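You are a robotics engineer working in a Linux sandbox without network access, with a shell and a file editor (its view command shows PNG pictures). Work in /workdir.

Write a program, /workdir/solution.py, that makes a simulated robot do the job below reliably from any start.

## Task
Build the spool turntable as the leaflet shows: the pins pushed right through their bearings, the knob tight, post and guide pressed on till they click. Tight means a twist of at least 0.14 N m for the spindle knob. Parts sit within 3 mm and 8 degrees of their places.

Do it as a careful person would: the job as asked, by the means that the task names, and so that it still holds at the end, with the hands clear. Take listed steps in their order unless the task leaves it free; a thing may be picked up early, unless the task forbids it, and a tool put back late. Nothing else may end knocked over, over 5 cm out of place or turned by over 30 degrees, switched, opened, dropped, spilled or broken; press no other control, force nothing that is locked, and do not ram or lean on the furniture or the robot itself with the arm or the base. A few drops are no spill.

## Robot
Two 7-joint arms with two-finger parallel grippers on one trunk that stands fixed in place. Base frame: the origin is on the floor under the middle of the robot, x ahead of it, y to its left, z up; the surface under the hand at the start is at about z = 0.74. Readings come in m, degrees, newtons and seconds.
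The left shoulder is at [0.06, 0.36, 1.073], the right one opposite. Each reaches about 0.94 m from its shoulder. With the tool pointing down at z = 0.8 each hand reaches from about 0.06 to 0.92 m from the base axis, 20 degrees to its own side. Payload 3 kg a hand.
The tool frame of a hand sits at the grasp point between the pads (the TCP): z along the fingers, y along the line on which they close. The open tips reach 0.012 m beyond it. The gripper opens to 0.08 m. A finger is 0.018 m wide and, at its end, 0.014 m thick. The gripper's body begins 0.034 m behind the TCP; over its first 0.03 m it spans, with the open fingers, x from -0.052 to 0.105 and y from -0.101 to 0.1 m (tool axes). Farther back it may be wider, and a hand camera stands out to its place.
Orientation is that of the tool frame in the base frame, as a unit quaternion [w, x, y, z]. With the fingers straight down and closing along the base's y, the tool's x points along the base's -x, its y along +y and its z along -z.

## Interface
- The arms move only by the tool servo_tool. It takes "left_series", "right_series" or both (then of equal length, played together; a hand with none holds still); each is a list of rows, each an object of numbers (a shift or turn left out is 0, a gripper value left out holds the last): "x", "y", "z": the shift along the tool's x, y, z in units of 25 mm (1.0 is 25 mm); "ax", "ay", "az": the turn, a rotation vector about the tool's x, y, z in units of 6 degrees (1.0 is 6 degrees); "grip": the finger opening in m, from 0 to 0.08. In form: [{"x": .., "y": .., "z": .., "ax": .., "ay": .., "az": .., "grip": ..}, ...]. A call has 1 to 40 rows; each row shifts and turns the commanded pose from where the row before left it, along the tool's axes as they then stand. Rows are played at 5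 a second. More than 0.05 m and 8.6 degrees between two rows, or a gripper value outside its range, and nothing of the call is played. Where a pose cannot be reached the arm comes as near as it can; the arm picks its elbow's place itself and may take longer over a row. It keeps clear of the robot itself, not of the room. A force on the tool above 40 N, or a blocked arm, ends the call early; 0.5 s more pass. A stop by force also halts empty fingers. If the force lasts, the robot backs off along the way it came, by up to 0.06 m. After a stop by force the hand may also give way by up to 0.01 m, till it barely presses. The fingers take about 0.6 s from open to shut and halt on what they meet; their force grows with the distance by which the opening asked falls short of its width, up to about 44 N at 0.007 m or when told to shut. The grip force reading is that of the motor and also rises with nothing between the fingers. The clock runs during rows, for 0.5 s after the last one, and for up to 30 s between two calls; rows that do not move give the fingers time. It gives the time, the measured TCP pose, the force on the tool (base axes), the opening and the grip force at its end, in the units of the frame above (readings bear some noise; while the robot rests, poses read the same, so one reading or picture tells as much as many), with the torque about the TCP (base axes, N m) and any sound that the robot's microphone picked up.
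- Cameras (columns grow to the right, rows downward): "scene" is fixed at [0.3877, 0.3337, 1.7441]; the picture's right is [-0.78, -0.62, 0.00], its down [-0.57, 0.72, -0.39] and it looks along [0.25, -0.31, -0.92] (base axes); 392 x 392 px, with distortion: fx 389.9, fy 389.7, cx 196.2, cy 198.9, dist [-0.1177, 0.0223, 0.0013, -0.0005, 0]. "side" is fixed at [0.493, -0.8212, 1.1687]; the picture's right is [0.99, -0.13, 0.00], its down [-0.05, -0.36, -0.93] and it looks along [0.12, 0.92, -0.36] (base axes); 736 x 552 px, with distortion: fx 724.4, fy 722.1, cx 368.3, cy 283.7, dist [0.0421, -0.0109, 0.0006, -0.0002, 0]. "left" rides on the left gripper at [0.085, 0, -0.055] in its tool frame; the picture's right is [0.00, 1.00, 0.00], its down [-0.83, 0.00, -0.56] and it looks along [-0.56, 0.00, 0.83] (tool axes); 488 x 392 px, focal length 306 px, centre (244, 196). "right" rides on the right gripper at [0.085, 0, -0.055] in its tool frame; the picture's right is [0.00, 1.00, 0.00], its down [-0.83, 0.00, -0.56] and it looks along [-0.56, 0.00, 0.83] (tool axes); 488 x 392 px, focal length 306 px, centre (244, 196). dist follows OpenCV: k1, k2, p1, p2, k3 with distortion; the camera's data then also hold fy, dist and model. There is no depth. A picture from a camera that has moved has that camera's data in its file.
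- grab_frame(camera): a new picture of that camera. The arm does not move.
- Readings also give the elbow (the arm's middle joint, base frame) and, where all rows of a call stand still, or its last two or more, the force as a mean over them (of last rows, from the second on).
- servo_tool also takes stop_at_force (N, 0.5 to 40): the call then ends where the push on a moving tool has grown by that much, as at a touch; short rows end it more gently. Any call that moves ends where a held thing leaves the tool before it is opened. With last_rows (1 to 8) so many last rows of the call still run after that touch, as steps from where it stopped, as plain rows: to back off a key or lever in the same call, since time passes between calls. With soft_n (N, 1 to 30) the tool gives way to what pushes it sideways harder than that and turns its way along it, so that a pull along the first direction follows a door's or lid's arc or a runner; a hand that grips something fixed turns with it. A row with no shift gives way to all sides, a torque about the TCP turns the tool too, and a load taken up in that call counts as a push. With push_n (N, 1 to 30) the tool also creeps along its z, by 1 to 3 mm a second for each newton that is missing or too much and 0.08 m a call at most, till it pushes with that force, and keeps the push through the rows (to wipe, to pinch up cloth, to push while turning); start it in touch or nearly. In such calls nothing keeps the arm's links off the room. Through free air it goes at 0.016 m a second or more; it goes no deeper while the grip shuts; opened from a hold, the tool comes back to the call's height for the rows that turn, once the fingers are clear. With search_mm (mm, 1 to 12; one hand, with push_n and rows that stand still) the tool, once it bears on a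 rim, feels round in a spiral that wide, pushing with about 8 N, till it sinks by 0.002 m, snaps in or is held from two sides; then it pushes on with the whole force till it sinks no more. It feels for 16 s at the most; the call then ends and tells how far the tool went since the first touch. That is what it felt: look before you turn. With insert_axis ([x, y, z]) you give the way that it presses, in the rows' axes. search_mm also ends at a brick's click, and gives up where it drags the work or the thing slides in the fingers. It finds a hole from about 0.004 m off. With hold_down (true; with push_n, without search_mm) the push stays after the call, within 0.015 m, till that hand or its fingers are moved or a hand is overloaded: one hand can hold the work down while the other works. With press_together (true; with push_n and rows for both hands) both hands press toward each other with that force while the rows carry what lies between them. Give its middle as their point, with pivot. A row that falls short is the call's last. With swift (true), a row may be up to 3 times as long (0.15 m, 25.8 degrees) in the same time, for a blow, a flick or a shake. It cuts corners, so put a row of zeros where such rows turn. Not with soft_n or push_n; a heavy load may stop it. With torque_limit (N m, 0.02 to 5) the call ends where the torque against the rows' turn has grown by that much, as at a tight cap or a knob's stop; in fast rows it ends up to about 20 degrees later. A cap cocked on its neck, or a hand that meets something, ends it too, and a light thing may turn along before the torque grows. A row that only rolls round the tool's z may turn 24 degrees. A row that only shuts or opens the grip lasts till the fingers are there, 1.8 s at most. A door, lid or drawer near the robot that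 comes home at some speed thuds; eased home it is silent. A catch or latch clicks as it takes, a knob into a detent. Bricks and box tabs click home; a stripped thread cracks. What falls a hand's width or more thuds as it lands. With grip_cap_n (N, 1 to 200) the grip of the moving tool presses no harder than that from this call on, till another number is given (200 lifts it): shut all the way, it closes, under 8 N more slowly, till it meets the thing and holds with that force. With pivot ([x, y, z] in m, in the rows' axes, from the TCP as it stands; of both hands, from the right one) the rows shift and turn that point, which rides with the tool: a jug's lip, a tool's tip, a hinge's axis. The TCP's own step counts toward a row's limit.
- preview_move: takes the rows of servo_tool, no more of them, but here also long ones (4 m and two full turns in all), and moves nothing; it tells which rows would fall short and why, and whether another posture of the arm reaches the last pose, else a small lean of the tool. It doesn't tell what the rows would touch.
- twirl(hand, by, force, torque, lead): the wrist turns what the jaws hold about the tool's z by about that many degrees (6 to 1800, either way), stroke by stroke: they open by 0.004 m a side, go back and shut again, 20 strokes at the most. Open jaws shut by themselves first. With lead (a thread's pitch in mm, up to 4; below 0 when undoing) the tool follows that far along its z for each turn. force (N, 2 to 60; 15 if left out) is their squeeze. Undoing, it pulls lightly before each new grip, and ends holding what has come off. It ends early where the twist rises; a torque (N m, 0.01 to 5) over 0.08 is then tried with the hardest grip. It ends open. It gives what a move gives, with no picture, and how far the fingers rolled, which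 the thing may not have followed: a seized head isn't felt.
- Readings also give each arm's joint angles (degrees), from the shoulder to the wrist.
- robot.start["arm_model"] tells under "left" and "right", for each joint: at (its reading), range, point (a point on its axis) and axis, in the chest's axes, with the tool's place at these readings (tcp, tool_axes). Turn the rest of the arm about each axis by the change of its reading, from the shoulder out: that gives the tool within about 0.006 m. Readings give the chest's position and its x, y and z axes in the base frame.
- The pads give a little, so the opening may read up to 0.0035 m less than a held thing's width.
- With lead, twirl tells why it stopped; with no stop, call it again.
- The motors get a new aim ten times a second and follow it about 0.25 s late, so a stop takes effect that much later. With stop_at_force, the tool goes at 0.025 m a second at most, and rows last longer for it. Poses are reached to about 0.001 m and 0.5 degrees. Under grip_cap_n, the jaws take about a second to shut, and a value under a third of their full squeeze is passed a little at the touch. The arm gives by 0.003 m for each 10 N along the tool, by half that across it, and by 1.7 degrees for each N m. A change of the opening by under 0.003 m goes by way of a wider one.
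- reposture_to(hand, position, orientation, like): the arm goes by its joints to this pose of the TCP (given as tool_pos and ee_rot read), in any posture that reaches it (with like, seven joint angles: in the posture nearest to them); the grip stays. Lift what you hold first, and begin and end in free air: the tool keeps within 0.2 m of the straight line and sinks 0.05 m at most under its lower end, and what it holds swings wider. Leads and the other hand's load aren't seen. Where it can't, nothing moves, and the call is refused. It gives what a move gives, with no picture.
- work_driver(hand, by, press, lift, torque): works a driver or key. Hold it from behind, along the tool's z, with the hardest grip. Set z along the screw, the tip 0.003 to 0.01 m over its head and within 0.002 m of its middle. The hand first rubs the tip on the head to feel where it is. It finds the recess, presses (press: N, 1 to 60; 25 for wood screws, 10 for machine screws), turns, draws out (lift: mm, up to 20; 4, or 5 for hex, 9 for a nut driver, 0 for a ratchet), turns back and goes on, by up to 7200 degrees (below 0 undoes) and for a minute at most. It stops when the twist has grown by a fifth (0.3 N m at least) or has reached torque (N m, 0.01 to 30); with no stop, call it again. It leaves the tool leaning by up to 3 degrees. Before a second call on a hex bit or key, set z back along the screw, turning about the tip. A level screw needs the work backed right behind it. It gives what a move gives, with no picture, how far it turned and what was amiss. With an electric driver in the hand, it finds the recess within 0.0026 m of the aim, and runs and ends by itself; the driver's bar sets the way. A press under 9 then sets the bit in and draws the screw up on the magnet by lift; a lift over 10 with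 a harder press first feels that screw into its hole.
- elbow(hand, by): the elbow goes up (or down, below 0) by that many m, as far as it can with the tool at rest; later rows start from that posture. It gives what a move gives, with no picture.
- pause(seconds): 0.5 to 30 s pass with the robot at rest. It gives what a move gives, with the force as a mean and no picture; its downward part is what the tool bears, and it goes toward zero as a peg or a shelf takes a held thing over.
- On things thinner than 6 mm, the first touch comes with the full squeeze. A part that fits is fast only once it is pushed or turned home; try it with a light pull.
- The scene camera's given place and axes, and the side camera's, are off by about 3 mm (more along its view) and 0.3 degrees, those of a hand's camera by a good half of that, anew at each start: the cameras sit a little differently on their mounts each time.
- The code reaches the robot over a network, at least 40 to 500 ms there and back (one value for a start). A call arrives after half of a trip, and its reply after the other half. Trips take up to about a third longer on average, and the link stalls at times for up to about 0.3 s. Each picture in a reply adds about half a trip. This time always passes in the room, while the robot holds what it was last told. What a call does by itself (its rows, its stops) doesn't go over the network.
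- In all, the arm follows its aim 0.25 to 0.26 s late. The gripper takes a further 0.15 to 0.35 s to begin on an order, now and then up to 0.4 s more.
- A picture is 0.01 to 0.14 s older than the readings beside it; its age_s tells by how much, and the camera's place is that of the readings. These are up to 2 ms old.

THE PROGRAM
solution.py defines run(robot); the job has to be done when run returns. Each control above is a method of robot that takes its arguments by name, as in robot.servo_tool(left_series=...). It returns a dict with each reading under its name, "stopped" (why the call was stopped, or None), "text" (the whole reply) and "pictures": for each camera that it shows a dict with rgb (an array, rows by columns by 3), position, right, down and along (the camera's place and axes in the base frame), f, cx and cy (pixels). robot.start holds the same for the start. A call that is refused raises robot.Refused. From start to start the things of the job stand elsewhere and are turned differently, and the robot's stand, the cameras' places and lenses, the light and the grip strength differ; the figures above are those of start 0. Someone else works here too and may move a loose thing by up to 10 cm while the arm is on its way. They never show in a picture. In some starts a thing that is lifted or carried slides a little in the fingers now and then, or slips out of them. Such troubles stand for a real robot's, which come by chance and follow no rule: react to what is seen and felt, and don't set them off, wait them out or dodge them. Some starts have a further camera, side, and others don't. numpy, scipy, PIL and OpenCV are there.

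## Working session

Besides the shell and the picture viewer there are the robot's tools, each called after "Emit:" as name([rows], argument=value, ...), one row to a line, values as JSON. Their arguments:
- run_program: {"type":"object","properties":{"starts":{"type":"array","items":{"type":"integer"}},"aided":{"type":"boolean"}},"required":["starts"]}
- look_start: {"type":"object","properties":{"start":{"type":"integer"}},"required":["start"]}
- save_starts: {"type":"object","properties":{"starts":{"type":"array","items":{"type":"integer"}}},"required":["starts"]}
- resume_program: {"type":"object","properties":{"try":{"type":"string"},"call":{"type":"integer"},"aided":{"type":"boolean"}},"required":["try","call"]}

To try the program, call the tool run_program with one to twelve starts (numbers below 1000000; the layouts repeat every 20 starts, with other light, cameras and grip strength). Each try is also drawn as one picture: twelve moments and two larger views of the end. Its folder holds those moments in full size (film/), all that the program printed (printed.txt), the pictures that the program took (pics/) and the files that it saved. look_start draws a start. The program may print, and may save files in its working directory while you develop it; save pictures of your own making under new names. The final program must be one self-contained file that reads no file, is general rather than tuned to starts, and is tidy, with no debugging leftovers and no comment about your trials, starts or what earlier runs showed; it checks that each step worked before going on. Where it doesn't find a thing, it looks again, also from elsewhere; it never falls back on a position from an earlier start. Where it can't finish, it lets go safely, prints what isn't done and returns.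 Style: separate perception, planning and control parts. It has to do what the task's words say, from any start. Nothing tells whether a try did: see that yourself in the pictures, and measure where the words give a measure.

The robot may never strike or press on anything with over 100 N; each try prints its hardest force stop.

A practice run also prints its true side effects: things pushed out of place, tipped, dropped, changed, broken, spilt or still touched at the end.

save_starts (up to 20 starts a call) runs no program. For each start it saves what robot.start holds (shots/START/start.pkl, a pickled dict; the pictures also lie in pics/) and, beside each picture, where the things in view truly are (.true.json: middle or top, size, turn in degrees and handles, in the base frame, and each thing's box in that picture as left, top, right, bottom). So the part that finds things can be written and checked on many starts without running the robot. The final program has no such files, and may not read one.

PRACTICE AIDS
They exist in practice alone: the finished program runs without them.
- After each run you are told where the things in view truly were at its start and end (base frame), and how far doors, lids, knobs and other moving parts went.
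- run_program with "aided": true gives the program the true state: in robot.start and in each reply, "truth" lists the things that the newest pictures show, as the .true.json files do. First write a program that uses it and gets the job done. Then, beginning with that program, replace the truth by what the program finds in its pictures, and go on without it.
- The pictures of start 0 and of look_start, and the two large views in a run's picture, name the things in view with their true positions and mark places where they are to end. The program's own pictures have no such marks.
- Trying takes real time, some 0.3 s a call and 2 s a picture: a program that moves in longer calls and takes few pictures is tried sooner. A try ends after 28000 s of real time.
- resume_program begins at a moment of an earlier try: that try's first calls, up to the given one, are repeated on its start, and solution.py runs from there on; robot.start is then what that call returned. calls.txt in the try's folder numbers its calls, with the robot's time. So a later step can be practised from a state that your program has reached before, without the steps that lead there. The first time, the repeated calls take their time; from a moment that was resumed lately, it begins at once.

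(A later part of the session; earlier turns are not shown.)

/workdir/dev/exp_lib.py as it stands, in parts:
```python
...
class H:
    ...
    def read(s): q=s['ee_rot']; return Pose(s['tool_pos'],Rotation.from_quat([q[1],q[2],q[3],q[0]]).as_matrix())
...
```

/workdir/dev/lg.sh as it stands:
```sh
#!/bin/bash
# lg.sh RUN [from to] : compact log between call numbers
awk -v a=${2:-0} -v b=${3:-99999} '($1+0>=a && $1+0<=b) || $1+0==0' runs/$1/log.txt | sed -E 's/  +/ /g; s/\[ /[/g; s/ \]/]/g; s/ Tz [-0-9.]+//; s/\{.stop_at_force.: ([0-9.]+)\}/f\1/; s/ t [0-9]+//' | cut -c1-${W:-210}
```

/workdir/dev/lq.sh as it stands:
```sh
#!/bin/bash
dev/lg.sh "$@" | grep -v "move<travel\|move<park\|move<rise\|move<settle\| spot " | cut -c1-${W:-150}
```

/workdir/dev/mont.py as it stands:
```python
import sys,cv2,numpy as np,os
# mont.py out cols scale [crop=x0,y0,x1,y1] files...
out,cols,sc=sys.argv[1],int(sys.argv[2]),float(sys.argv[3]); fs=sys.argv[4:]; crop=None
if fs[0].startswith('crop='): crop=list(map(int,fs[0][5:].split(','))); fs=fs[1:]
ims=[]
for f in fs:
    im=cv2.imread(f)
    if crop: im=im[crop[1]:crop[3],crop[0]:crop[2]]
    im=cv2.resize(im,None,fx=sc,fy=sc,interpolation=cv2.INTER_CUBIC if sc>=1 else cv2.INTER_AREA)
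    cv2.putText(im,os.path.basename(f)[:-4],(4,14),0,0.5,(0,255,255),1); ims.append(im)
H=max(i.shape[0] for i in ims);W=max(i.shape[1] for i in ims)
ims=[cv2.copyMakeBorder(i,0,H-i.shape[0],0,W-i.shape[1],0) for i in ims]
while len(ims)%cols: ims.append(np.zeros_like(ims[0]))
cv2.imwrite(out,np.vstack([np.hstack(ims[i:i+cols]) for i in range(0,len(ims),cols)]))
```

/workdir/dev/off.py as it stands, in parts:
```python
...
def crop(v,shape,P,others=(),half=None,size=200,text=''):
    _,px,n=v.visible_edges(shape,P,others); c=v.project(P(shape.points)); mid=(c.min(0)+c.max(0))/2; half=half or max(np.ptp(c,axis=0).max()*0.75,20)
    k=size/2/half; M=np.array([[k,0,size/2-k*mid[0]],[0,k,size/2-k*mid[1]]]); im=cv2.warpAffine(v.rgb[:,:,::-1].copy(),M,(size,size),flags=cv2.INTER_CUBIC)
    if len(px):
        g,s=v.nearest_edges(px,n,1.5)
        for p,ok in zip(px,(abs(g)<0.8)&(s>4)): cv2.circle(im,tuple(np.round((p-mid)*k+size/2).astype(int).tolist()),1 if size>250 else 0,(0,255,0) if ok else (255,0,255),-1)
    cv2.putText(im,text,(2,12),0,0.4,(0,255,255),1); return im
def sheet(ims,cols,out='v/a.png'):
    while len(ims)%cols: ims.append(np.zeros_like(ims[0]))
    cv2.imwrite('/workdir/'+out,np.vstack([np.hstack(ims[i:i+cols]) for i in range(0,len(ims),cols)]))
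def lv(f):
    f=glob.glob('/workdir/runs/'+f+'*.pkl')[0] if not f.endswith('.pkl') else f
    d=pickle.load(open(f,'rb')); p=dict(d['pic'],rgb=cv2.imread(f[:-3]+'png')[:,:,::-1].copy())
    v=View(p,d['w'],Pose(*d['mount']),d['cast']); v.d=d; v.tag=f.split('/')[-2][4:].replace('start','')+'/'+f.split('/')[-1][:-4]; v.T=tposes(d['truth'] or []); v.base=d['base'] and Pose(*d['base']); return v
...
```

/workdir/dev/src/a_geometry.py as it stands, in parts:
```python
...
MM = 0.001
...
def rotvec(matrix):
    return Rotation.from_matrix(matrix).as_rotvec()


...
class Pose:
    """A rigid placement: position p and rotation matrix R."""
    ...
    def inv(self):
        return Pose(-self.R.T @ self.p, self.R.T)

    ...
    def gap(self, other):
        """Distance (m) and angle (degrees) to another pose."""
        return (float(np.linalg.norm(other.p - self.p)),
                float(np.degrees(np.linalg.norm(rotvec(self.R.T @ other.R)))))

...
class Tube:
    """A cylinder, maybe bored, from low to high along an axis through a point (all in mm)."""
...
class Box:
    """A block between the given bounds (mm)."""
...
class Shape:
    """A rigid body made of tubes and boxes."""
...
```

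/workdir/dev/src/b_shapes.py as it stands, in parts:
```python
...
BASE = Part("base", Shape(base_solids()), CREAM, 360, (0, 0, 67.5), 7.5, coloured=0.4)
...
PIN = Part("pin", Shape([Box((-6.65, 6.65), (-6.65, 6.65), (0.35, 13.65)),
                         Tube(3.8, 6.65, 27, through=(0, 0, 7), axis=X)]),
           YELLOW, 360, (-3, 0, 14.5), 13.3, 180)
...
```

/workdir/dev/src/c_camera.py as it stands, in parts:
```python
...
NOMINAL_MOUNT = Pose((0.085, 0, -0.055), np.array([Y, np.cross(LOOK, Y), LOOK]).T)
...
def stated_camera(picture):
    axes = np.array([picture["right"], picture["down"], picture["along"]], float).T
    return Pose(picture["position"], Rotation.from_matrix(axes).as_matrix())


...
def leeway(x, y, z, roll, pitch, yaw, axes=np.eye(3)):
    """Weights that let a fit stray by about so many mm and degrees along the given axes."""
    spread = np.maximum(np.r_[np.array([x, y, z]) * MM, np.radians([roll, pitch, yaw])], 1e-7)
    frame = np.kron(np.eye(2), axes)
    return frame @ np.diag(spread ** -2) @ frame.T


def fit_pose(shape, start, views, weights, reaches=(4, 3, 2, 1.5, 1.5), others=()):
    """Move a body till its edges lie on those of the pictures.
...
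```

View /workdir/v/a.png

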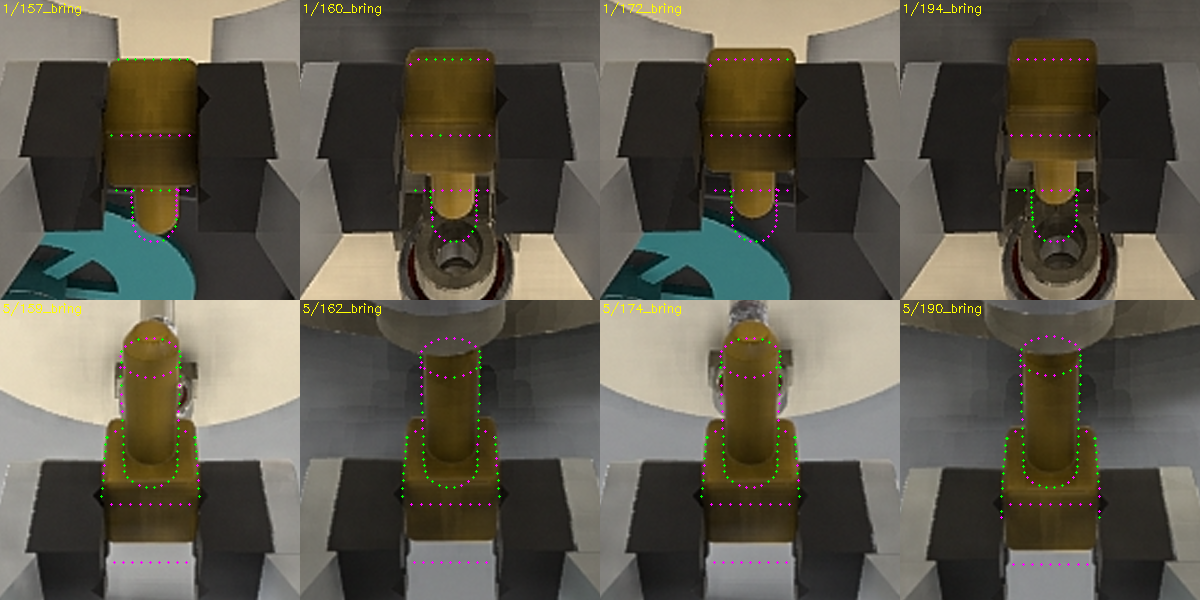

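```bash
cd /workdir; cat > /tmp/a.py <<'E'
exec(open('dev/off.py').read())
MID={'upright bearing':(0,0,11),'flat bearing':(0,0,3.5),'pin':(10.5,0,7),'platter':(0,0,10),'collar':(0,0,7),'knob':(0,0,6.5),'post':(0,0,31),'guide':(0,0,16)}
for d in sorted(glob.glob('runs/01[89]_*')):
    out=[]
    for f in sorted(glob.glob(d+'/*_bring.pkl')):
        D=pickle.load(open(f,'rb'))
        if not D['load']: continue
        n,g=D['load']; tool=stated_camera(D['pic'])@NOMINAL_MOUNT.inv(); m=Pose(*g)(np.array(MID[n])*MM)
        c=[(np.linalg.norm(tool.inv()(np.array(t['centre']))-m),t) for t in D['truth'] if n.split()[-1] in t['name']]
        if not c: continue
        e,t=min(c,key=lambda a:a[0])
        dd=(tool.inv()(np.array(t['centre']))-m)/MM
        tl=min(abs(t['tilt']),abs(t['tilt']-90))
        if e<.03 and (abs(dd[2])>1.8 or tl>1.5): out.append(f"{f.split('/')[-1][:3]} {n[:7]} x{dd[0]:.1f} z{dd[2]:.1f} t{t['tilt']}")
    print(d[5:],'; '.join(out))
E
python3 /tmp/a.py
```

```text
018_start10 
018_start13 
018_start3 
018_start8 
019_start0 
019_start1 160 pin x-0.7 z3.6 t88; 172 pin x-0.2 z3.4 t88; 175 pin x-0.4 z3.7 t88; 187 pin x-1.0 z3.1 t88; 191 pin x0.1 z2.8 t88; 194 pin x-0.1 z5.3 t87; 206 pin x-0.8 z5.7 t87; 210 pin x-1.3 z5.3 t87; 213 pin x-1.5 z5.0 t87; 223 pin x-2.3 z5.2 t87; 227 pin x-1.3 z5.6 t87; 230 pin x-0.0 z5.5 t87; 242 pin x0.5 z5.8 t87; 245 pin x0.5 z5.7 t87
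019_start11 418 knob x0.4 z1.9 t0
019_start12 
019_start14 
019_start2 
019_start4 
019_start5 039 upright x0.8 z2.5 t90; 042 upright x-0.5 z1.8 t90; 159 pin x0.2 z3.9 t87; 162 pin x1.2 z4.7 t87; 174 pin x-0.3 z4.2 t87; 177 pin x-0.2 z3.9 t87; 187 pin x-0.7 z4.2 t87; 190 pin x-1.5 z3.9 t87; 202 pin x-1.0 z3.9 t87; 205 pin x-1.7 z3.9 t87; 217 pin x-2.3 z4.3 t87; 220 pin x-1.3 z3.7 t87; 231 pin x-1.2 z4.0 t87; 234 pin x-1.5 z4.4 t87
019_start6 
019_start7 
019_start8 
019_start9 451 post x0.7 z0.9 t2; 454 post x0.3 z0.2 t2
```

```bash
cd /workdir; dev/lq.sh 019_start4 184 206; echo; grep -n "stopped in\|above 40\|force stop" runs/019_start8/log.txt runs/019_start11/log.txt | cut -c1-260 | head; cat runs/019_start8/printed.txt | head
```

```text
186 held pin [-1.9 -0. 14.4] d [1.2 -0. 0.1] [-0. 0. 0.] 0.76
186 track_base [505.8 200. 739.8]|-4 d [-0.2 -0.3 -0.1] 0.0 0.76
188 > l probe<bring 4 f3.0 [562. 281.9 770.1]|-124 F [-0.1 0.7 0.] w 13.0 
189 held pin [-1.5 0. 14.4] d [0.4 0.1 0.] [0. 0. -0.] 0.73
189 track_base [505.9 200.1 739.9]|-4 d [0.1 0. 0.1] -0.0 0.73
192 settle err [0.7 0.1 0.5]
193 . l move<slide_in 1 [560.8 279.2 769.3]|-124 F [0. 0. 0.3] w 13.0 
194 . l move<slide_in 1 [558.9 276.9 769.4]|-124 F [0.1 -0.1 0.5] w 13.0 
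195 > l probe<slide_in 6 f3.0 [555. 271.8 769.9]|-124 F [0.7 -0.1 -1.6] w 13.0 
196 > l probe<slide_in 4 f3.0 STOP [555.5 271.7 769.2]|-124 F [-0.3 1. 0.8] w 13.0 
197 > l probe<slide_in 4 f3.0 STOP [555.5 271.7 769.2]|-124 F [-0.3 0. 0.7] w 13.0 
198 > l bear_down<slide 13 {'push_n': 3} [546. 258.9 768.9]|-124 F [2.2 1.8 2.3] w 13.0 
199 . l bear_down<slide 1 [544.9 258.9 769.1]|-124 F [2. 0.4 0.7] w 13.0 
200 > l probe<slide_in 2 f3.0 [544.3 256.9 769.]|-124 F [0.2 0.8 0.9] w 13.0 
201 held pin [-2. 0.2 14.4] d [-0.5 0.1 -0.] [0. -0. -0.] 0.55
201 track_base [506.5 201.1 740.1]|-6 d [0.6 1.1 0.2] -2.0 0.48
202 . l set_opening<release 1 [544. 257. 769.2]|-124 F [0.1 -0.2 0.2] w 22.2 
205 track_base [505.3 200.2 742.4]|-5 d [-1.2 -0.9 2.3] 1.0 0.42
205 confirm [545.2 256.9 757.4]|-133 d [-0.3 -0.2 -0.] -7.4 0.39
205 SETBACK the part does not show in its place

runs/019_start8/log.txt:41:38   > l set_opening<take 1  STOP [612.4 375.  768.5]|-2 F [0.1 0.  0.5] Tz 0.03 w 7.0 t 92 ['stopped in row 1 (left hand): the force on the tool passed its limit at 40 N (the readings are from after the stop); the commanded pose is 
runs/019_start8/log.txt:127:110   > l bear_down<sink 4 {'push_n': 6, 'search_mm': 3} STOP [505.1 100.5 781.7]|-58 F [-0.2  1.   0.3] Tz 0.01 w 6.7 t 201 ['the left tool went since the first touch: [0.0014, 0.0004, -0.0103]', 'stopped in row 4 (left hand): it s
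runs/019_start8/log.txt:449:387   > r bear_down<screw_on 16 {'push_n': 8, 'torque_limit': 0.09} STOP [459.4  75.7 809.4]|-140 F [-1.2  0.  -0.9] Tz 0.05 w 29.4 t 652 ['stopped in row 4 (right hand): the torque grew by the amount asked; the commanded pose is no
runs/019_start8/log.txt:454:392   > r bear_down<screw_on 35 {'push_n': 20, 'torque_limit': 0.24} STOP [461.7  76.3 806.7]|-157 F [ 1.5  0.7 -0.2] Tz -0.04 w 28.9 t 662 ['stopped in row 19 (right hand): the torque grew by the amount asked; the commanded pose is
runs/019_start11/log.txt:54:48   > l bear_down<sink 4 {'push_n': 6, 'search_mm': 3} STOP [521.  125.3 781.9]|11 F [ 0.5 -0.8  0.2] Tz 0.0 w 6.7 t 110 ['the left tool went since the first touch: [0.0017, -0.0003, -0.0107]', 'stopped in row 4 (left hand): it san
runs/019_start11/log.txt:173:165   > l bear_down<sink 4 {'push_n': 6, 'search_mm': 3} STOP [463.  197.  781.9]|-110 F [ 0.1 -0.1  0.5] Tz 0.02 w 6.6 t 331 ['the left tool went since the first touch: [0.0011, -0.0001, 0.0]', 'stopped in row 4 (left hand): the f
runs/019_start11/log.txt:348:311   > l move<rise 8  STOP [548.5 -85.8 841.3]|-121 F [-1.6  0.2  0.6] Tz 0.04 w 0.1 t 547 ['stopped in row 8 (left hand): the held thing left the tool; the commanded pose is now the measured one']
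runs/019_start11/log.txt:349:311 SETBACK stopped in row 8 (left hand): the held thing left the tool; the commanded pose is now the measured one
runs/019_start11/log.txt:535:475   > r bear_down<screw_on 16 {'push_n': 8, 'torque_limit': 0.09} STOP [514.5 180.3 808.9]|-147 F [ 0.1 -2.4  0. ] Tz 0.04 w 28.2 t 826 ['stopped in row 4 (right hand): the torque grew by the amount asked; the commanded pose is n
runs/019_start11/log.txt:540:480   > r bear_down<screw_on 35 {'push_n': 20, 'torque_limit': 0.24} STOP [514.3 181.  808.8]|-149 F [ 0.3 -0.9  0.3] Tz 0.04 w 28.3 t 833 ['stopped in row 8 (right hand): the torque grew by the amount asked; the commanded pose is 
bearing in the hub: the flat bearing is no longer where it was seen; trying again.
The turntable is built.
```

```bash
cd /workdir; grep -c "passed its limit" runs/01[89]*/log.txt; dev/lq.sh 019_start8 27 50; grep -n "passed its limit" runs/019_start11/log.txt | cut -c1-200; cat > /tmp/a.py <<'E'
exec(open('dev/off.py').read())
ims=[]
for f in ['019_start4/201','019_start4/205']:
    v=lv(f); ims.append(cv2.resize(v.rgb[:,:,::-1],(500,400))[:, 50:450]); ims.append(crop(v,BASE.shape,v.T['base'][0],size=400,text=v.tag))
    print(v.T['base'][0].p,v.T['base'][0].yaw,v.base.p,v.base.yaw,[(P.p,P.yaw) for P in v.T['pin']])
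for f in sorted(glob.glob('runs/019_start8/03[0-8]*.pkl')):
    v=lv(f); ims.append(cv2.resize(v.rgb[:,:,::-1],(500,400))[:, 50:450]); print(f,[(P.p*1000,P.yaw) for P in v.T['roller']])
sheet(ims,4)
E
python3 /tmp/a.py
```

```text
runs/018_start10/log.txt:0
runs/018_start13/log.txt:0
runs/018_start3/log.txt:0
runs/018_start8/log.txt:0
runs/019_start0/log.txt:0
runs/019_start1/log.txt:0
runs/019_start11/log.txt:1
runs/019_start12/log.txt:0
runs/019_start14/log.txt:0
runs/019_start2/log.txt:0
runs/019_start4/log.txt:0
runs/019_start5/log.txt:0
runs/019_start6/log.txt:0
runs/019_start7/log.txt:0
runs/019_start8/log.txt:1
runs/019_start9/log.txt:0
30 refine upright bearing [612. 375.1 746.1]|-2 0.52
32 take [612.2 375. 746.1]|-2 d [0.2 -0.1 0.] -0.0 0.73
33 > l probe<take 4 f3.0 [612.5 374.4 783.2]|-2 F [-0.3 1.1 0.7] w 18.7 
36 settle err [0.5 -0.3 0.4]
37 > l probe<take 8 f3.0 [612.5 374.6 768.1]|-2 F [0. -0.2 -0.8] w 18.7 
38 > l set_opening<take 1 STOP [612.4 375. 768.5]|-2 F [0.1 0. 0.5] w 7.0 ['stopped in row 1 (left hand): the force on the tool passed its limit at 40
41 held upright bearing [-0.5 -0.1 22.4] d [-0.7 -0.1 -0.1] [0. 0. 0.] 0.98
41 track_base [459.4 74.2 739.8]|92 d [0.3 -0.4 0.1] 0.1 0.77
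43 > l probe<bring 5 f3.0 [414.5 99.2 794.8]|-118 F [0.7 -0.6 -0.2] w 7.0 
44 held upright bearing [-0.4 -0.1 22.3] d [0.1 -0. -0.] [0. -0. 0.] 0.95
44 track_base [459.4 74.2 739.9]|92 d [0. -0. 0.1] 0.0 0.74
47 settle err [0.8 -0.2 -0.3]
48 > l probe<sink 15 f3.0 STOP [415.2 98.8 781.7]|-118 F [-0.6 1.2 1.8] w 7.0 
49 > l probe<sink 4 f3.0 STOP [414.7 98.9 781.7]|-118 F [-0.2 0.6 -0.1] w 7.0 
50 . l move<lay_on 1 [413.8 98.9 782.7]|-118 F [1. 0.2 -0.1] w 7.0 
173:165   > l bear_down<sink 4 {'push_n': 6, 'search_mm': 3} STOP [463.  197.  781.9]|-110 F [ 0.1 -0.1  0.5] Tz 0.02 w 6.6 t 331 ['the left tool went since the first touch: [0.0011, -0.0001, 0.0]', '
[0.5  0.2  0.74] -4.0 [0.51 0.2  0.74] -4.27560515603426 [(array([0.53, 0.25, 0.76]), -34.0), (array([0.55, 0.5 , 0.75]), 1.0), (array([0.55, 0.44, 0.75]), 1.0)]
[0.5  0.2  0.74] -4.0 [0.51 0.2  0.74] -6.277737509163757 [(array([0.53, 0.25, 0.76]), -25.0), (array([0.55, 0.5 , 0.75]), 1.0), (array([0.55, 0.44, 0.75]), 1.0)]
runs/019_start8/030_look.pkl [(array([614., 486., 746.]), -1.0), (array([613., 431., 746.]), -1.0), (array([611., 376., 746.]), -1.0)]
runs/019_start8/032_take.pkl [(array([614., 486., 746.]), -1.0), (array([613., 431., 746.]), -1.0), (array([611., 376., 746.]), -1.0)]
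```

View /workdir/v/a.png

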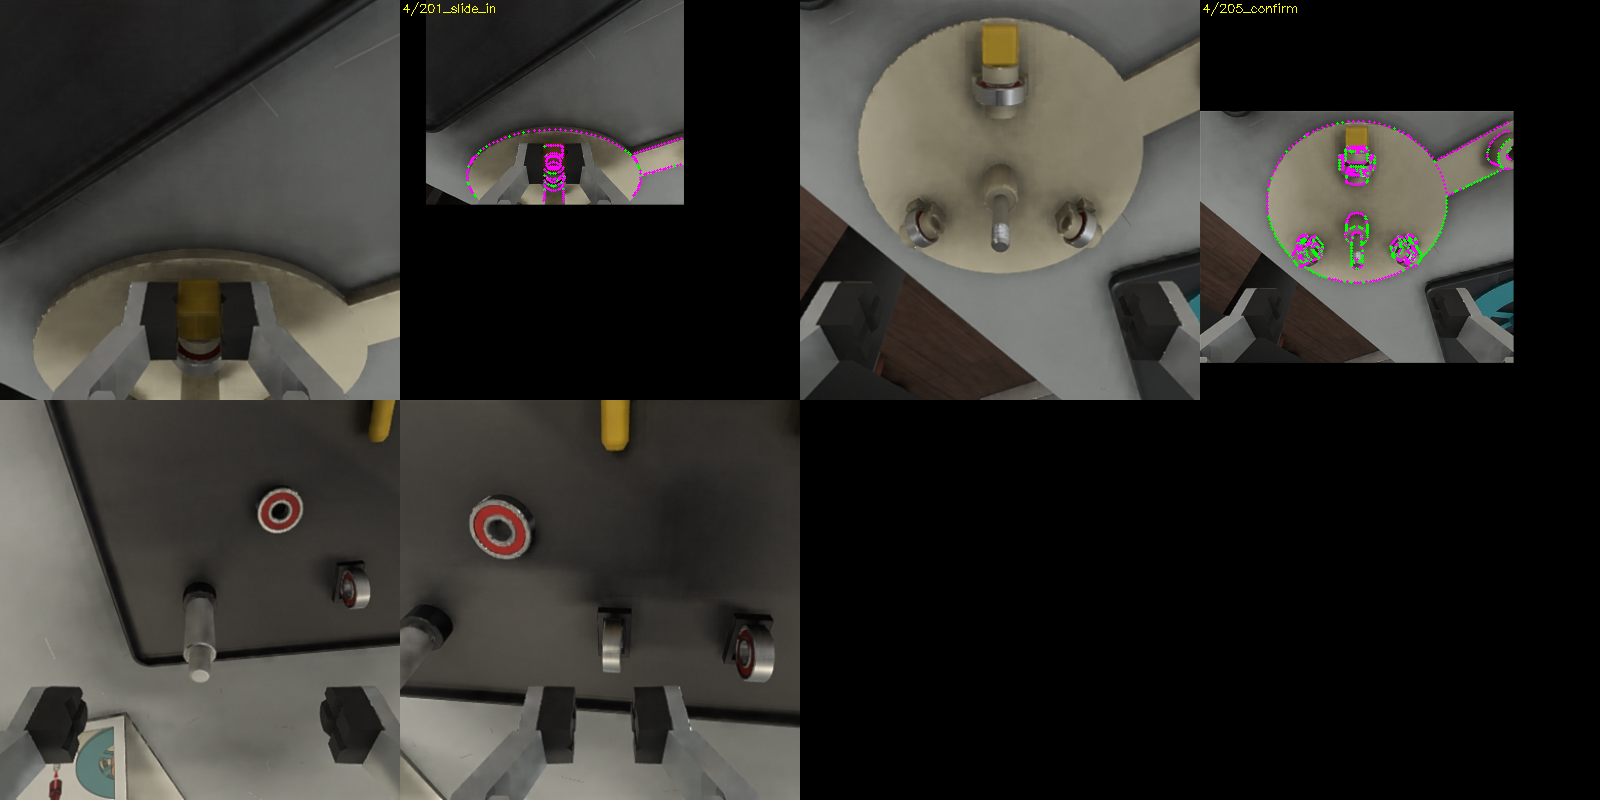

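```bash
cd /workdir; W=230 dev/lq.sh 019_start11 157 167; echo; W=200 dev/lg.sh 019_start11 83 150 | grep "spot\|refine\|leads up"; echo; W=200 dev/lg.sh 019_start4 26 150 | grep "spot\|refine\|leads up\|STEP";  echo; W=200 dev/lg.sh 019_start6 26 150 | grep "spot\|refine\|leads up\|STEP"; grep "leads up" runs/019_start11/log.txt
```

```text
158 > l probe<bring 4 f3.0 [462.2 197.3 795.9]|-110 F [-0.2 -0.6 -0.4] w 6.6 
159 held upright bearing [0.2 -0.1 21.8] d [0.2 -0. 0.] [-0. -0. 0.] 0.88
159 track_base [511. 177.9 740.4]|-140 d [0.2 0.1 0.2] 0.0 0.69
162 settle err [-1.3 0.4 -0.5]
163 > l probe<sink 15 f3.0 STOP [461.2 196.5 792.3]|-110 F [0.2 -0.4 -0.6] w 6.6 
164 > l probe<sink 12 f3.0 STOP [461.3 196.5 792.3]|-110 F [0.5 0.5 0.7] w 6.6 
165 > l bear_down<sink 4 {'push_n': 6, 'search_mm': 3} STOP [463. 197. 781.9]|-110 F [0.1 -0.1 0.5] w 6.6 ['the left tool went since the first touch: [0.0011, -0.0001, 0.0]', 'stopped in row 4 (left hand): the force on the tool pa
166 . l move<lay_on 1 [463. 196.9 781.9]|-110 F [-0.9 -1. 0.5] w 6.6 
167 . l set_opening<release 1 [463.1 196. 781.8]|-110 F [-0.2 0. 0.7] w 15.7 

86 spot upright bearing 086_look []
88 spot upright bearing 088_look []
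90 spot upright bearing 090_look ['[562.6 -606.2 743.2]|82 0.35', '[555.7 -655. 743.1]|79 0.26']
94 refine upright bearing [562.1 -607.9 741.3]|87 0.08
96 spot upright bearing 096_look []
133 leads upright bearing [653. -535.] [711. -553.] [711. -580.] [604. 493.] [604. 548.] [653. -596.]
136 spot upright bearing 136_look []
138 spot upright bearing 138_look []
140 spot upright bearing 140_look []
143 spot upright bearing 143_look ['[608.9 490.5 742.2]|1 0.57']
145 refine upright bearing [605.7 493.4 746.6]|-0 0.45

26 spot base 026_locate_base ['[505.8 199.8 740.4]|-4 0.61']
26 STEP bearing 1 in its fork
28 spot upright bearing 028_look ['[651. 442.3 743.4]|0 0.64', '[651.2 554.7 742.8]|-0 0.39']
30 refine upright bearing [649. 443.9 746.5]|1 0.52
54 STEP bearing 2 in its fork
57 spot upright bearing 057_look ['[612.1 -599.2 743.1]|121 0.34']
61 refine upright bearing [616.3 -604.9 735.9]|134 0.09
63 spot upright bearing 063_look []
66 spot upright bearing 066_look ['[652.6 548.5 743.2]|1 0.61', '[654.5 492.1 743.5]|0 0.31']
68 refine upright bearing [650.7 550.7 746.2]|0 0.5
92 STEP bearing 3 in its fork
95 spot upright bearing 095_look []
98 spot upright bearing 098_look []
136 leads upright bearing [719. -535.] [653. 548.] [655. 495.] [719. -596.] [719. -559.] [706. -584.]
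139 spot upright bearing 139_look []
142 spot upright bearing 142_look ['[654.7 491.8 743.4]|3 0.41']
146 refine upright bearing [652.1 495.6 747.1]|179 0.51

26 spot base 026_locate_base ['[386.9 -35.2 739.3]|93 0.63']
26 STEP bearing 1 in its fork
28 spot upright bearing 028_look ['[504.9 294.4 743.1]|1 0.59', '[498.8 350.9 743.1]|172 0.50']
30 refine upright bearing [503.2 296. 745.7]|2 0.54
52 STEP bearing 2 in its fork
54 spot upright bearing 054_look ['[503. 351.2 743.4]|2 0.57', '[501.5 407. 743.3]|1 0.53', '[437.9 229.3 742.4]|39 0.26']
58 refine upright bearing [502.1 351. 744.8]|-2 0.16
61 spot upright bearing 061_look []
64 spot upright bearing 064_look []
66 spot upright bearing 066_look ['[501.9 404. 743.1]|2 0.54', '[502.8 348.3 743.6]|2 0.53']
68 refine upright bearing [501.8 349.8 745.5]|2 0.46
92 STEP bearing 3 in its fork
94 spot upright bearing 094_look []
132 leads upright bearing [505. 296.] [504. 347.] [500. 406.] [504. 219.] [511. 242.] [455. -663.]
134 spot upright bearing 134_look []
136 spot upright bearing 136_look []
138 spot upright bearing 138_look ['[502.4 402.6 742.6]|1 0.57']
140 refine upright bearing [500.2 404.6 745.8]|2 0.51
24   leads upright bearing [608. 441.] [606. 552.] [ 673. -578.] [ 767. -604.] [ 708. -570.] [ 720. -619.]
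133   leads upright bearing [ 653. -535.] [ 711. -553.] [ 711. -580.] [604. 493.] [604. 548.] [ 653. -596.]
```

```bash
cd /workdir; W=260 dev/lq.sh 019_start6 270 294; echo;  dev/lq.sh 019_start6 327 368; python3 dev/mont.py v/a.png 3 0.9 $(ls runs/019_start6/2[78]*bring.png | head -2) $(ls runs/019_start6/3[3-6]*take.png) $(ls runs/019_start6/33*look.png | tail -1)
```

```text
272 held platter [0.8 -0. 20.] d [0.9 -0. -0.6] [0. 0. -0.] 0.56
272 track_base [386.3 -34.7 737.9]|94 d [0.7 -0.5 -2.1] 0.5 0.57
274 > r probe<bring 4 f3.0 [388.1 -33.8 826.6]|4 F [0.4 -0.2 -0.5] w 35.3 
275 held platter [0.8 -0.1 19.9] d [0. -0. -0.1] [0. 0. -0.] 0.59
275 track_base [386.6 -34.5 737.4]|94 d [0.3 0.2 -0.5] 0.1 0.56
278 settle err [0.6 0.2 0.2]
279 > r probe<sink 33 f3.0 STOP [387.7 -35. 824.6]|4 F [-0.1 0.6 -0.3] w 35.3 
280 > r probe<sink 33 f3.0 STOP [387.1 -34.7 823.3]|4 F [-0.8 0.4 -0.2] w 35.3 
281 > r probe<sink 32 f3.0 STOP [387.1 -34.7 823.2]|4 F [-1. 0. -0.5] w 35.3 
282 > r bear_down<sink 4 {'push_n': 6, 'search_mm': 3} STOP [387.2 -34.2 792.1]|4 F [-0.4 -0.2 0.3] w 35.3 ['the right tool went since the first touch: [-0.0005, 0.0001, -0.0314]', 'stopped in row 4 (right hand): it sank and bears again, or is held from two si
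282 SETBACK the part does not go down
283 . r regroup<install 3 [387.3 -34.4 792.2]|4 F [-0.3 0.2 0.9] w 35.3 
286 held platter [0.8 0. 19.9] d [0. 0.1 -0.] [0. 0. -0.] 0.59
286 track_base [385.6 -35. 740.]|94 d [-1. -0.6 2.6] 0.1 0.61
288 > r probe<bring 5 f3.0 [386.8 -35. 828.5]|4 F [-0.7 -0.7 -1.6] w 35.3 
289 held platter [0.9 -0. 19.9] d [0. -0. 0.] [0. 0. -0.] 0.58
289 track_base [385.6 -35. 740.1]|94 d [0. -0. 0.1] 0.1 0.65
290 settle err [0.3 -0.1 0.3]
291 > r probe<sink 33 f3.0 STOP [386.9 -35.3 792.6]|4 F [-1.1 0.5 1.3] w 35.3 
292 > r probe<sink 4 f3.0 STOP [387.1 -35.2 792.6]|4 F [-0.2 -1.1 0.4] w 35.3 
293 . r move<lay_on 1 [386.9 -35.4 793.]|4 F [-0.5 0.4 -1.1] w 35.3 
294 . r set_opening<release 1 [387. -35.4 792.9]|4 F [0. -1.7 0.2] w 44.4 

327 track_base [385.8 -35.9 739.8]|95 d [-1.3 -1.7 0.1] 0.6 0.69
327 confirm [386. -35.8 785.9]|95 d [0.2 0.1 -0.1] -0.0 0.89
327 STEP collar over the hub
332 refine collar [379.7 -450.3 740.1]|0 0.65
334 take [379.6 -449.9 740.1]|0 d [-0.1 0.4 -0.] 0.0 0.72
335 > r probe<take 5 f3.0 [379.2 -450. 768.1]|-15 F [-0.2 -0.4 -0.2] w 61.7 
338 settle err [-0.3 -0.2 -0.9]
339 > r probe<take 7 f3.0 STOP [379.8 -450.3 764.7]|-15 F [-0.5 -0.3 -0.2] w 61.7 
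340 > r probe<take 5 f3.0 STOP [379.7 -450.2 764.6]|-15 F [-0.3 0.1 0.1] w 61.7 
340 SETBACK the hand met something on the way down
345 refine collar [379.5 -450.3 740.2]|0 0.67
347 take [379.6 -450.5 740.2]|0 d [0.1 -0.3 -0.] 0.0 0.72
348 > r probe<take 4 f3.0 [378.7 -450.6 768.9]|-0 F [0. 0.8 0.4] w 61.8 
349 settle err [-0.7 -0.1 -0.1]
350 > r probe<take 7 f3.0 STOP [379.2 -450.5 757.4]|-0 F [-1.2 0.8 -0.8] w 61.8 
351 > r probe<take 2 f3.0 STOP [379.2 -450.4 757.3]|-0 F [-1.3 0.3 -1.] w 61.8 
352 . r move<take 1 [379.3 -450.3 758.3]|-0 F [-0.1 -0.7 1.] w 61.8 
353 . r set_opening<take 1 [379.2 -450.2 758.5]|0 F [-0.6 0.7 -0.3] w 53.1 
354 . r set_opening<release 1 [379.2 -450.2 758.5]|0 F [0. 0. 0.5] w 61.8 
354 SETBACK the jaws did not close on the collar
359 refine collar [379.1 -451.5 740.2]|0 0.64
361 take [379.3 -451.8 740.2]|0 d [0.2 -0.4 0.] 0.0 0.77
362 > r probe<take 4 f3.0 [378.6 -452.2 769.2]|90 F [0.1 0.5 1.] w 61.9 
365 settle err [-0.8 -0.1 0.1]
366 > r probe<take 8 f3.0 [379.2 -452. 754.2]|90 F [-0.8 1.3 0.] w 61.9 
367 . r set_opening<take 1 [378.9 -451.6 754.1]|90 F [-0.8 -0.6 -0.6] w 50.0 
```

View /workdir/v/a.png

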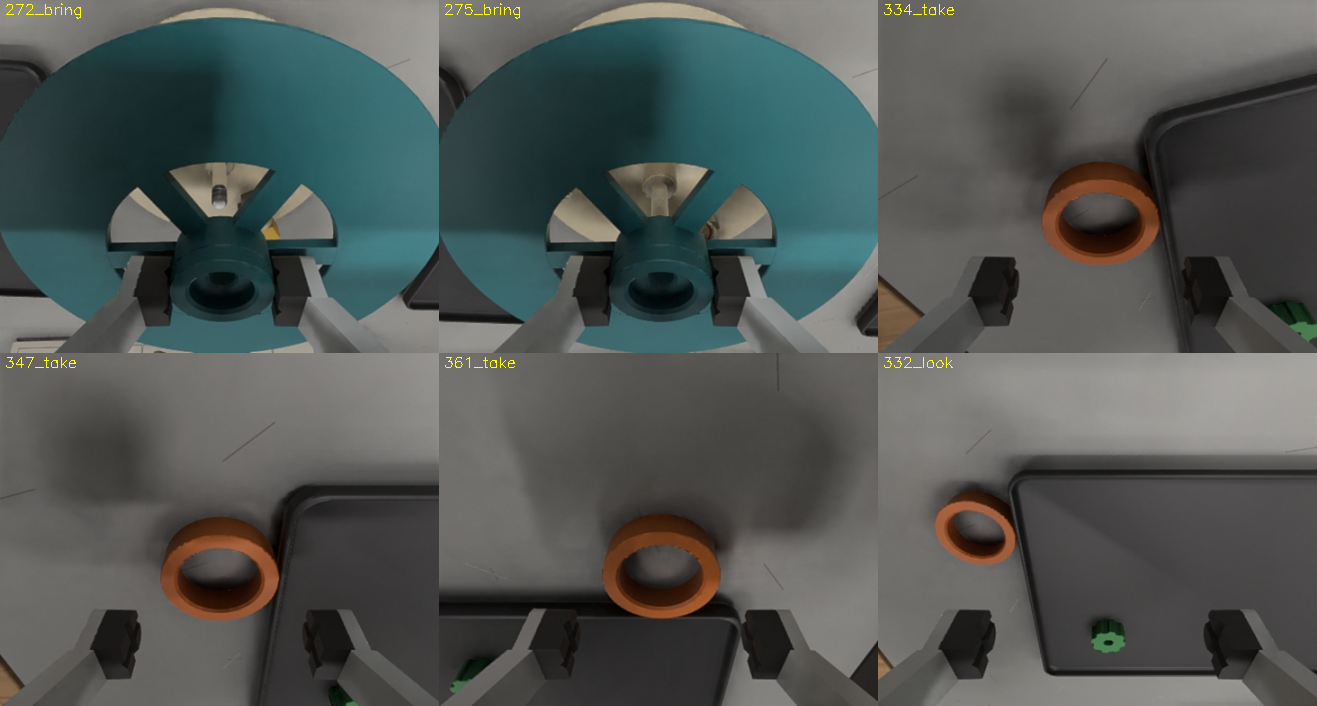

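```bash
cd /workdir; cat > /tmp/a.py <<'E'
exec(open('dev/off.py').read())
ims=[]
fs=[f for f in sorted(glob.glob('runs/019_start*/*_take.pkl'))]
k=0
for f in fs:
    D=pickle.load(open(f,'rb'))
    if 3<=D['done']<6:
        k+=1
        if k%9: continue
        v=lv(f); P=min(v.T['pin'],key=lambda P:P.gap(v.tool)[0]); P,s=fit_pose(PIN.shape,P,[v],leeway(2,2,0,0,0,3))
        ims.append(crop(v,PIN.shape,P,size=400,text=f'{s:.2f}'))
sheet(ims[:4],4)
E
python3 /tmp/a.py
```

```text
(no output)
```

View /workdir/v/a.png

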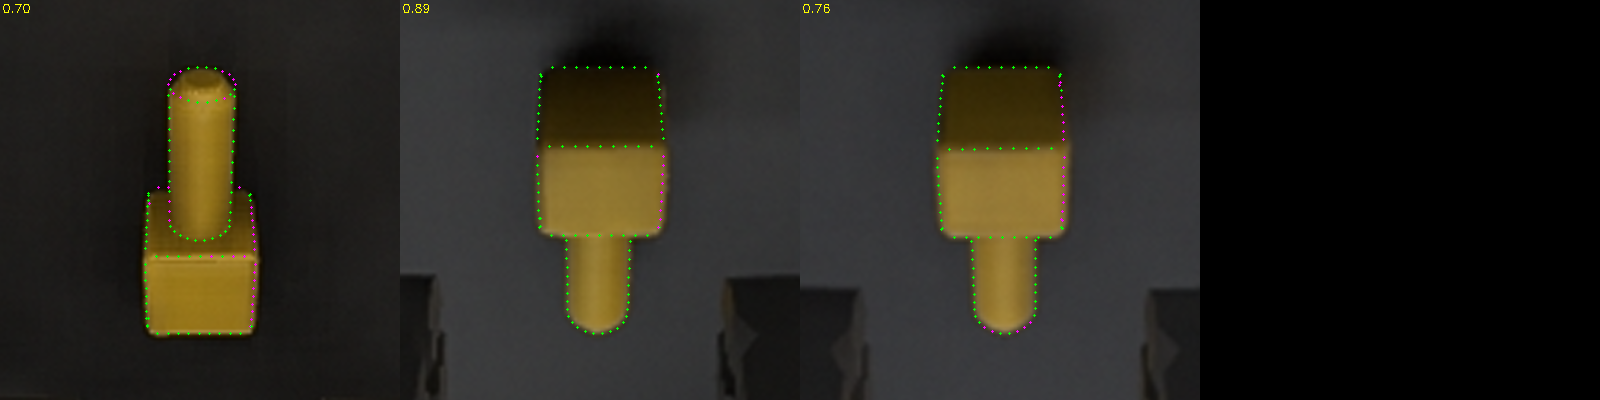

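```bash
cd /workdir; cat > /tmp/a.py <<'E'
exec(open('dev/off.py').read())
V=[]
for f in sorted(glob.glob('runs/01[89]_start*/*_bring.pkl')+glob.glob('runs/01[89]_start*/*_take.pkl')):
    D=pickle.load(open(f,'rb'))
    if 3<=D['done']<6 and not(('start1/' in f or 'start5/' in f) and D['done']==4) and 'start4/' not in f:
        v=lv(f)
        if D['load']: V.append((v,v.tool@Pose(*D['load'][1]),1))
        elif 'pin' in v.T: V.append((v,min(v.T['pin'],key=lambda P:P.gap(v.tool)[0]),0))
V=V[::2]
print(len(V))
def ev(hx,hy,hz,r,L,r2,L2,rim):
    S=Shape([Box((-hx,hx),(-hy,hy),(7-hz,7+hz)),Tube(r,hx,L,through=(0,0,7),axis=X,rims=rim),Tube(r2,L2-2,L2,through=(0,0,7),axis=X,rims=(1,))])
    o=[[],[]];dz=[[],[]]
    for v,P,h in V:
        Q,s=fit_pose(S,P,[v],leeway(1.5,.5,.2,0,0,1,v.tool.R)); o[h].append(s)
        if h:
            Q2,s=fit_pose(S,Q,[v],leeway(2,.5,2,0,3,1,v.tool.R),(2,1.5,1.5)); dz[int((v.tool.inv()@P).x[0]>0)].append(np.r_[(v.tool.R.T@(Q2.p-P.p))[[0,2]]/MM,np.degrees(v.tool.R.T@rotvec(Q2.R@P.R.T))[1],(Q2((.028,0,.007))-P((.028,0,.007)))[2]/MM])
    print((hx,hy,hz,r,L,r2,L2,rim),np.mean(o[0]).round(3),np.mean(o[1]).round(3),np.min(o[1]).round(2),*[(np.mean(d,0),np.std(d,0)) for d in dz])
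ev(6.65,6.65,6.65,3.8,27,2,20,(-1,1))
ev(6.65,6.65,6.65,3.8,26,2.4,28,(-1,))
ev(6.65,6.85,6.65,3.8,26,2.4,28,(-1,))
ev(6.65,6.85,6.65,3.8,26,2.4,28,(-1,1))
ev(6.65,6.85,6.65,3.85,25.5,2.2,28,(-1,1))
ev(6.75,6.85,6.75,3.85,26,2.2,28,(-1,1))
E
OMP_NUM_THREADS=1 python3 /tmp/a.py | sed 's/array//g'
```

```text
64
(6.65, 6.65, 6.65, 3.8, 27, 2, 20, (-1, 1)) 0.762 0.65 0.37 (([-1.01,  0.89,  0.83, -1.3 ]), ([0.75, 0.59, 0.55, 0.61])) (([0.01, 0.08, 1.01, 0.41]), ([0.71, 0.37, 0.42, 0.47]))
(6.65, 6.65, 6.65, 3.8, 26, 2.4, 28, (-1,)) 0.836 0.711 0.46 (([-1.03,  0.86,  0.69, -1.2 ]), ([0.75, 0.58, 1.24, 0.92])) (([ 0.21,  0.18,  0.29, -0.04]), ([0.68, 0.36, 0.68, 0.54]))
(6.65, 6.85, 6.65, 3.8, 26, 2.4, 28, (-1,)) 0.919 0.709 0.46 (([-1.06,  0.89,  0.7 , -1.24]), ([0.79, 0.62, 1.24, 0.96])) (([-0.3 ,  0.48,  0.07, -0.45]), ([0.68, 0.46, 0.37, 0.6 ]))
(6.65, 6.85, 6.65, 3.8, 26, 2.4, 28, (-1, 1)) 0.916 0.724 0.44 (([-0.88,  0.68,  0.09, -0.72]), ([0.78, 0.58, 0.47, 0.55])) (([-0.27,  0.38,  0.24, -0.26]), ([0.69, 0.64, 0.42, 0.74]))
(6.65, 6.85, 6.65, 3.85, 25.5, 2.2, 28, (-1, 1)) 0.89 0.719 0.43 (([-0.87,  0.61, -0.23, -0.5 ]), ([0.79, 0.6 , 0.48, 0.57])) (([-0.31,  0.51,  0.14, -0.44]), ([0.76, 0.53, 0.55, 0.7 ]))
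(6.75, 6.85, 6.75, 3.85, 26, 2.2, 28, (-1, 1)) 0.871 0.647 0.38 (([-1.16,  0.83,  0.1 , -0.88]), ([0.85, 0.59, 0.59, 0.58])) (([-0.2 ,  0.59,  0.18, -0.51]), ([0.69, 0.48, 0.84, 0.69]))
```

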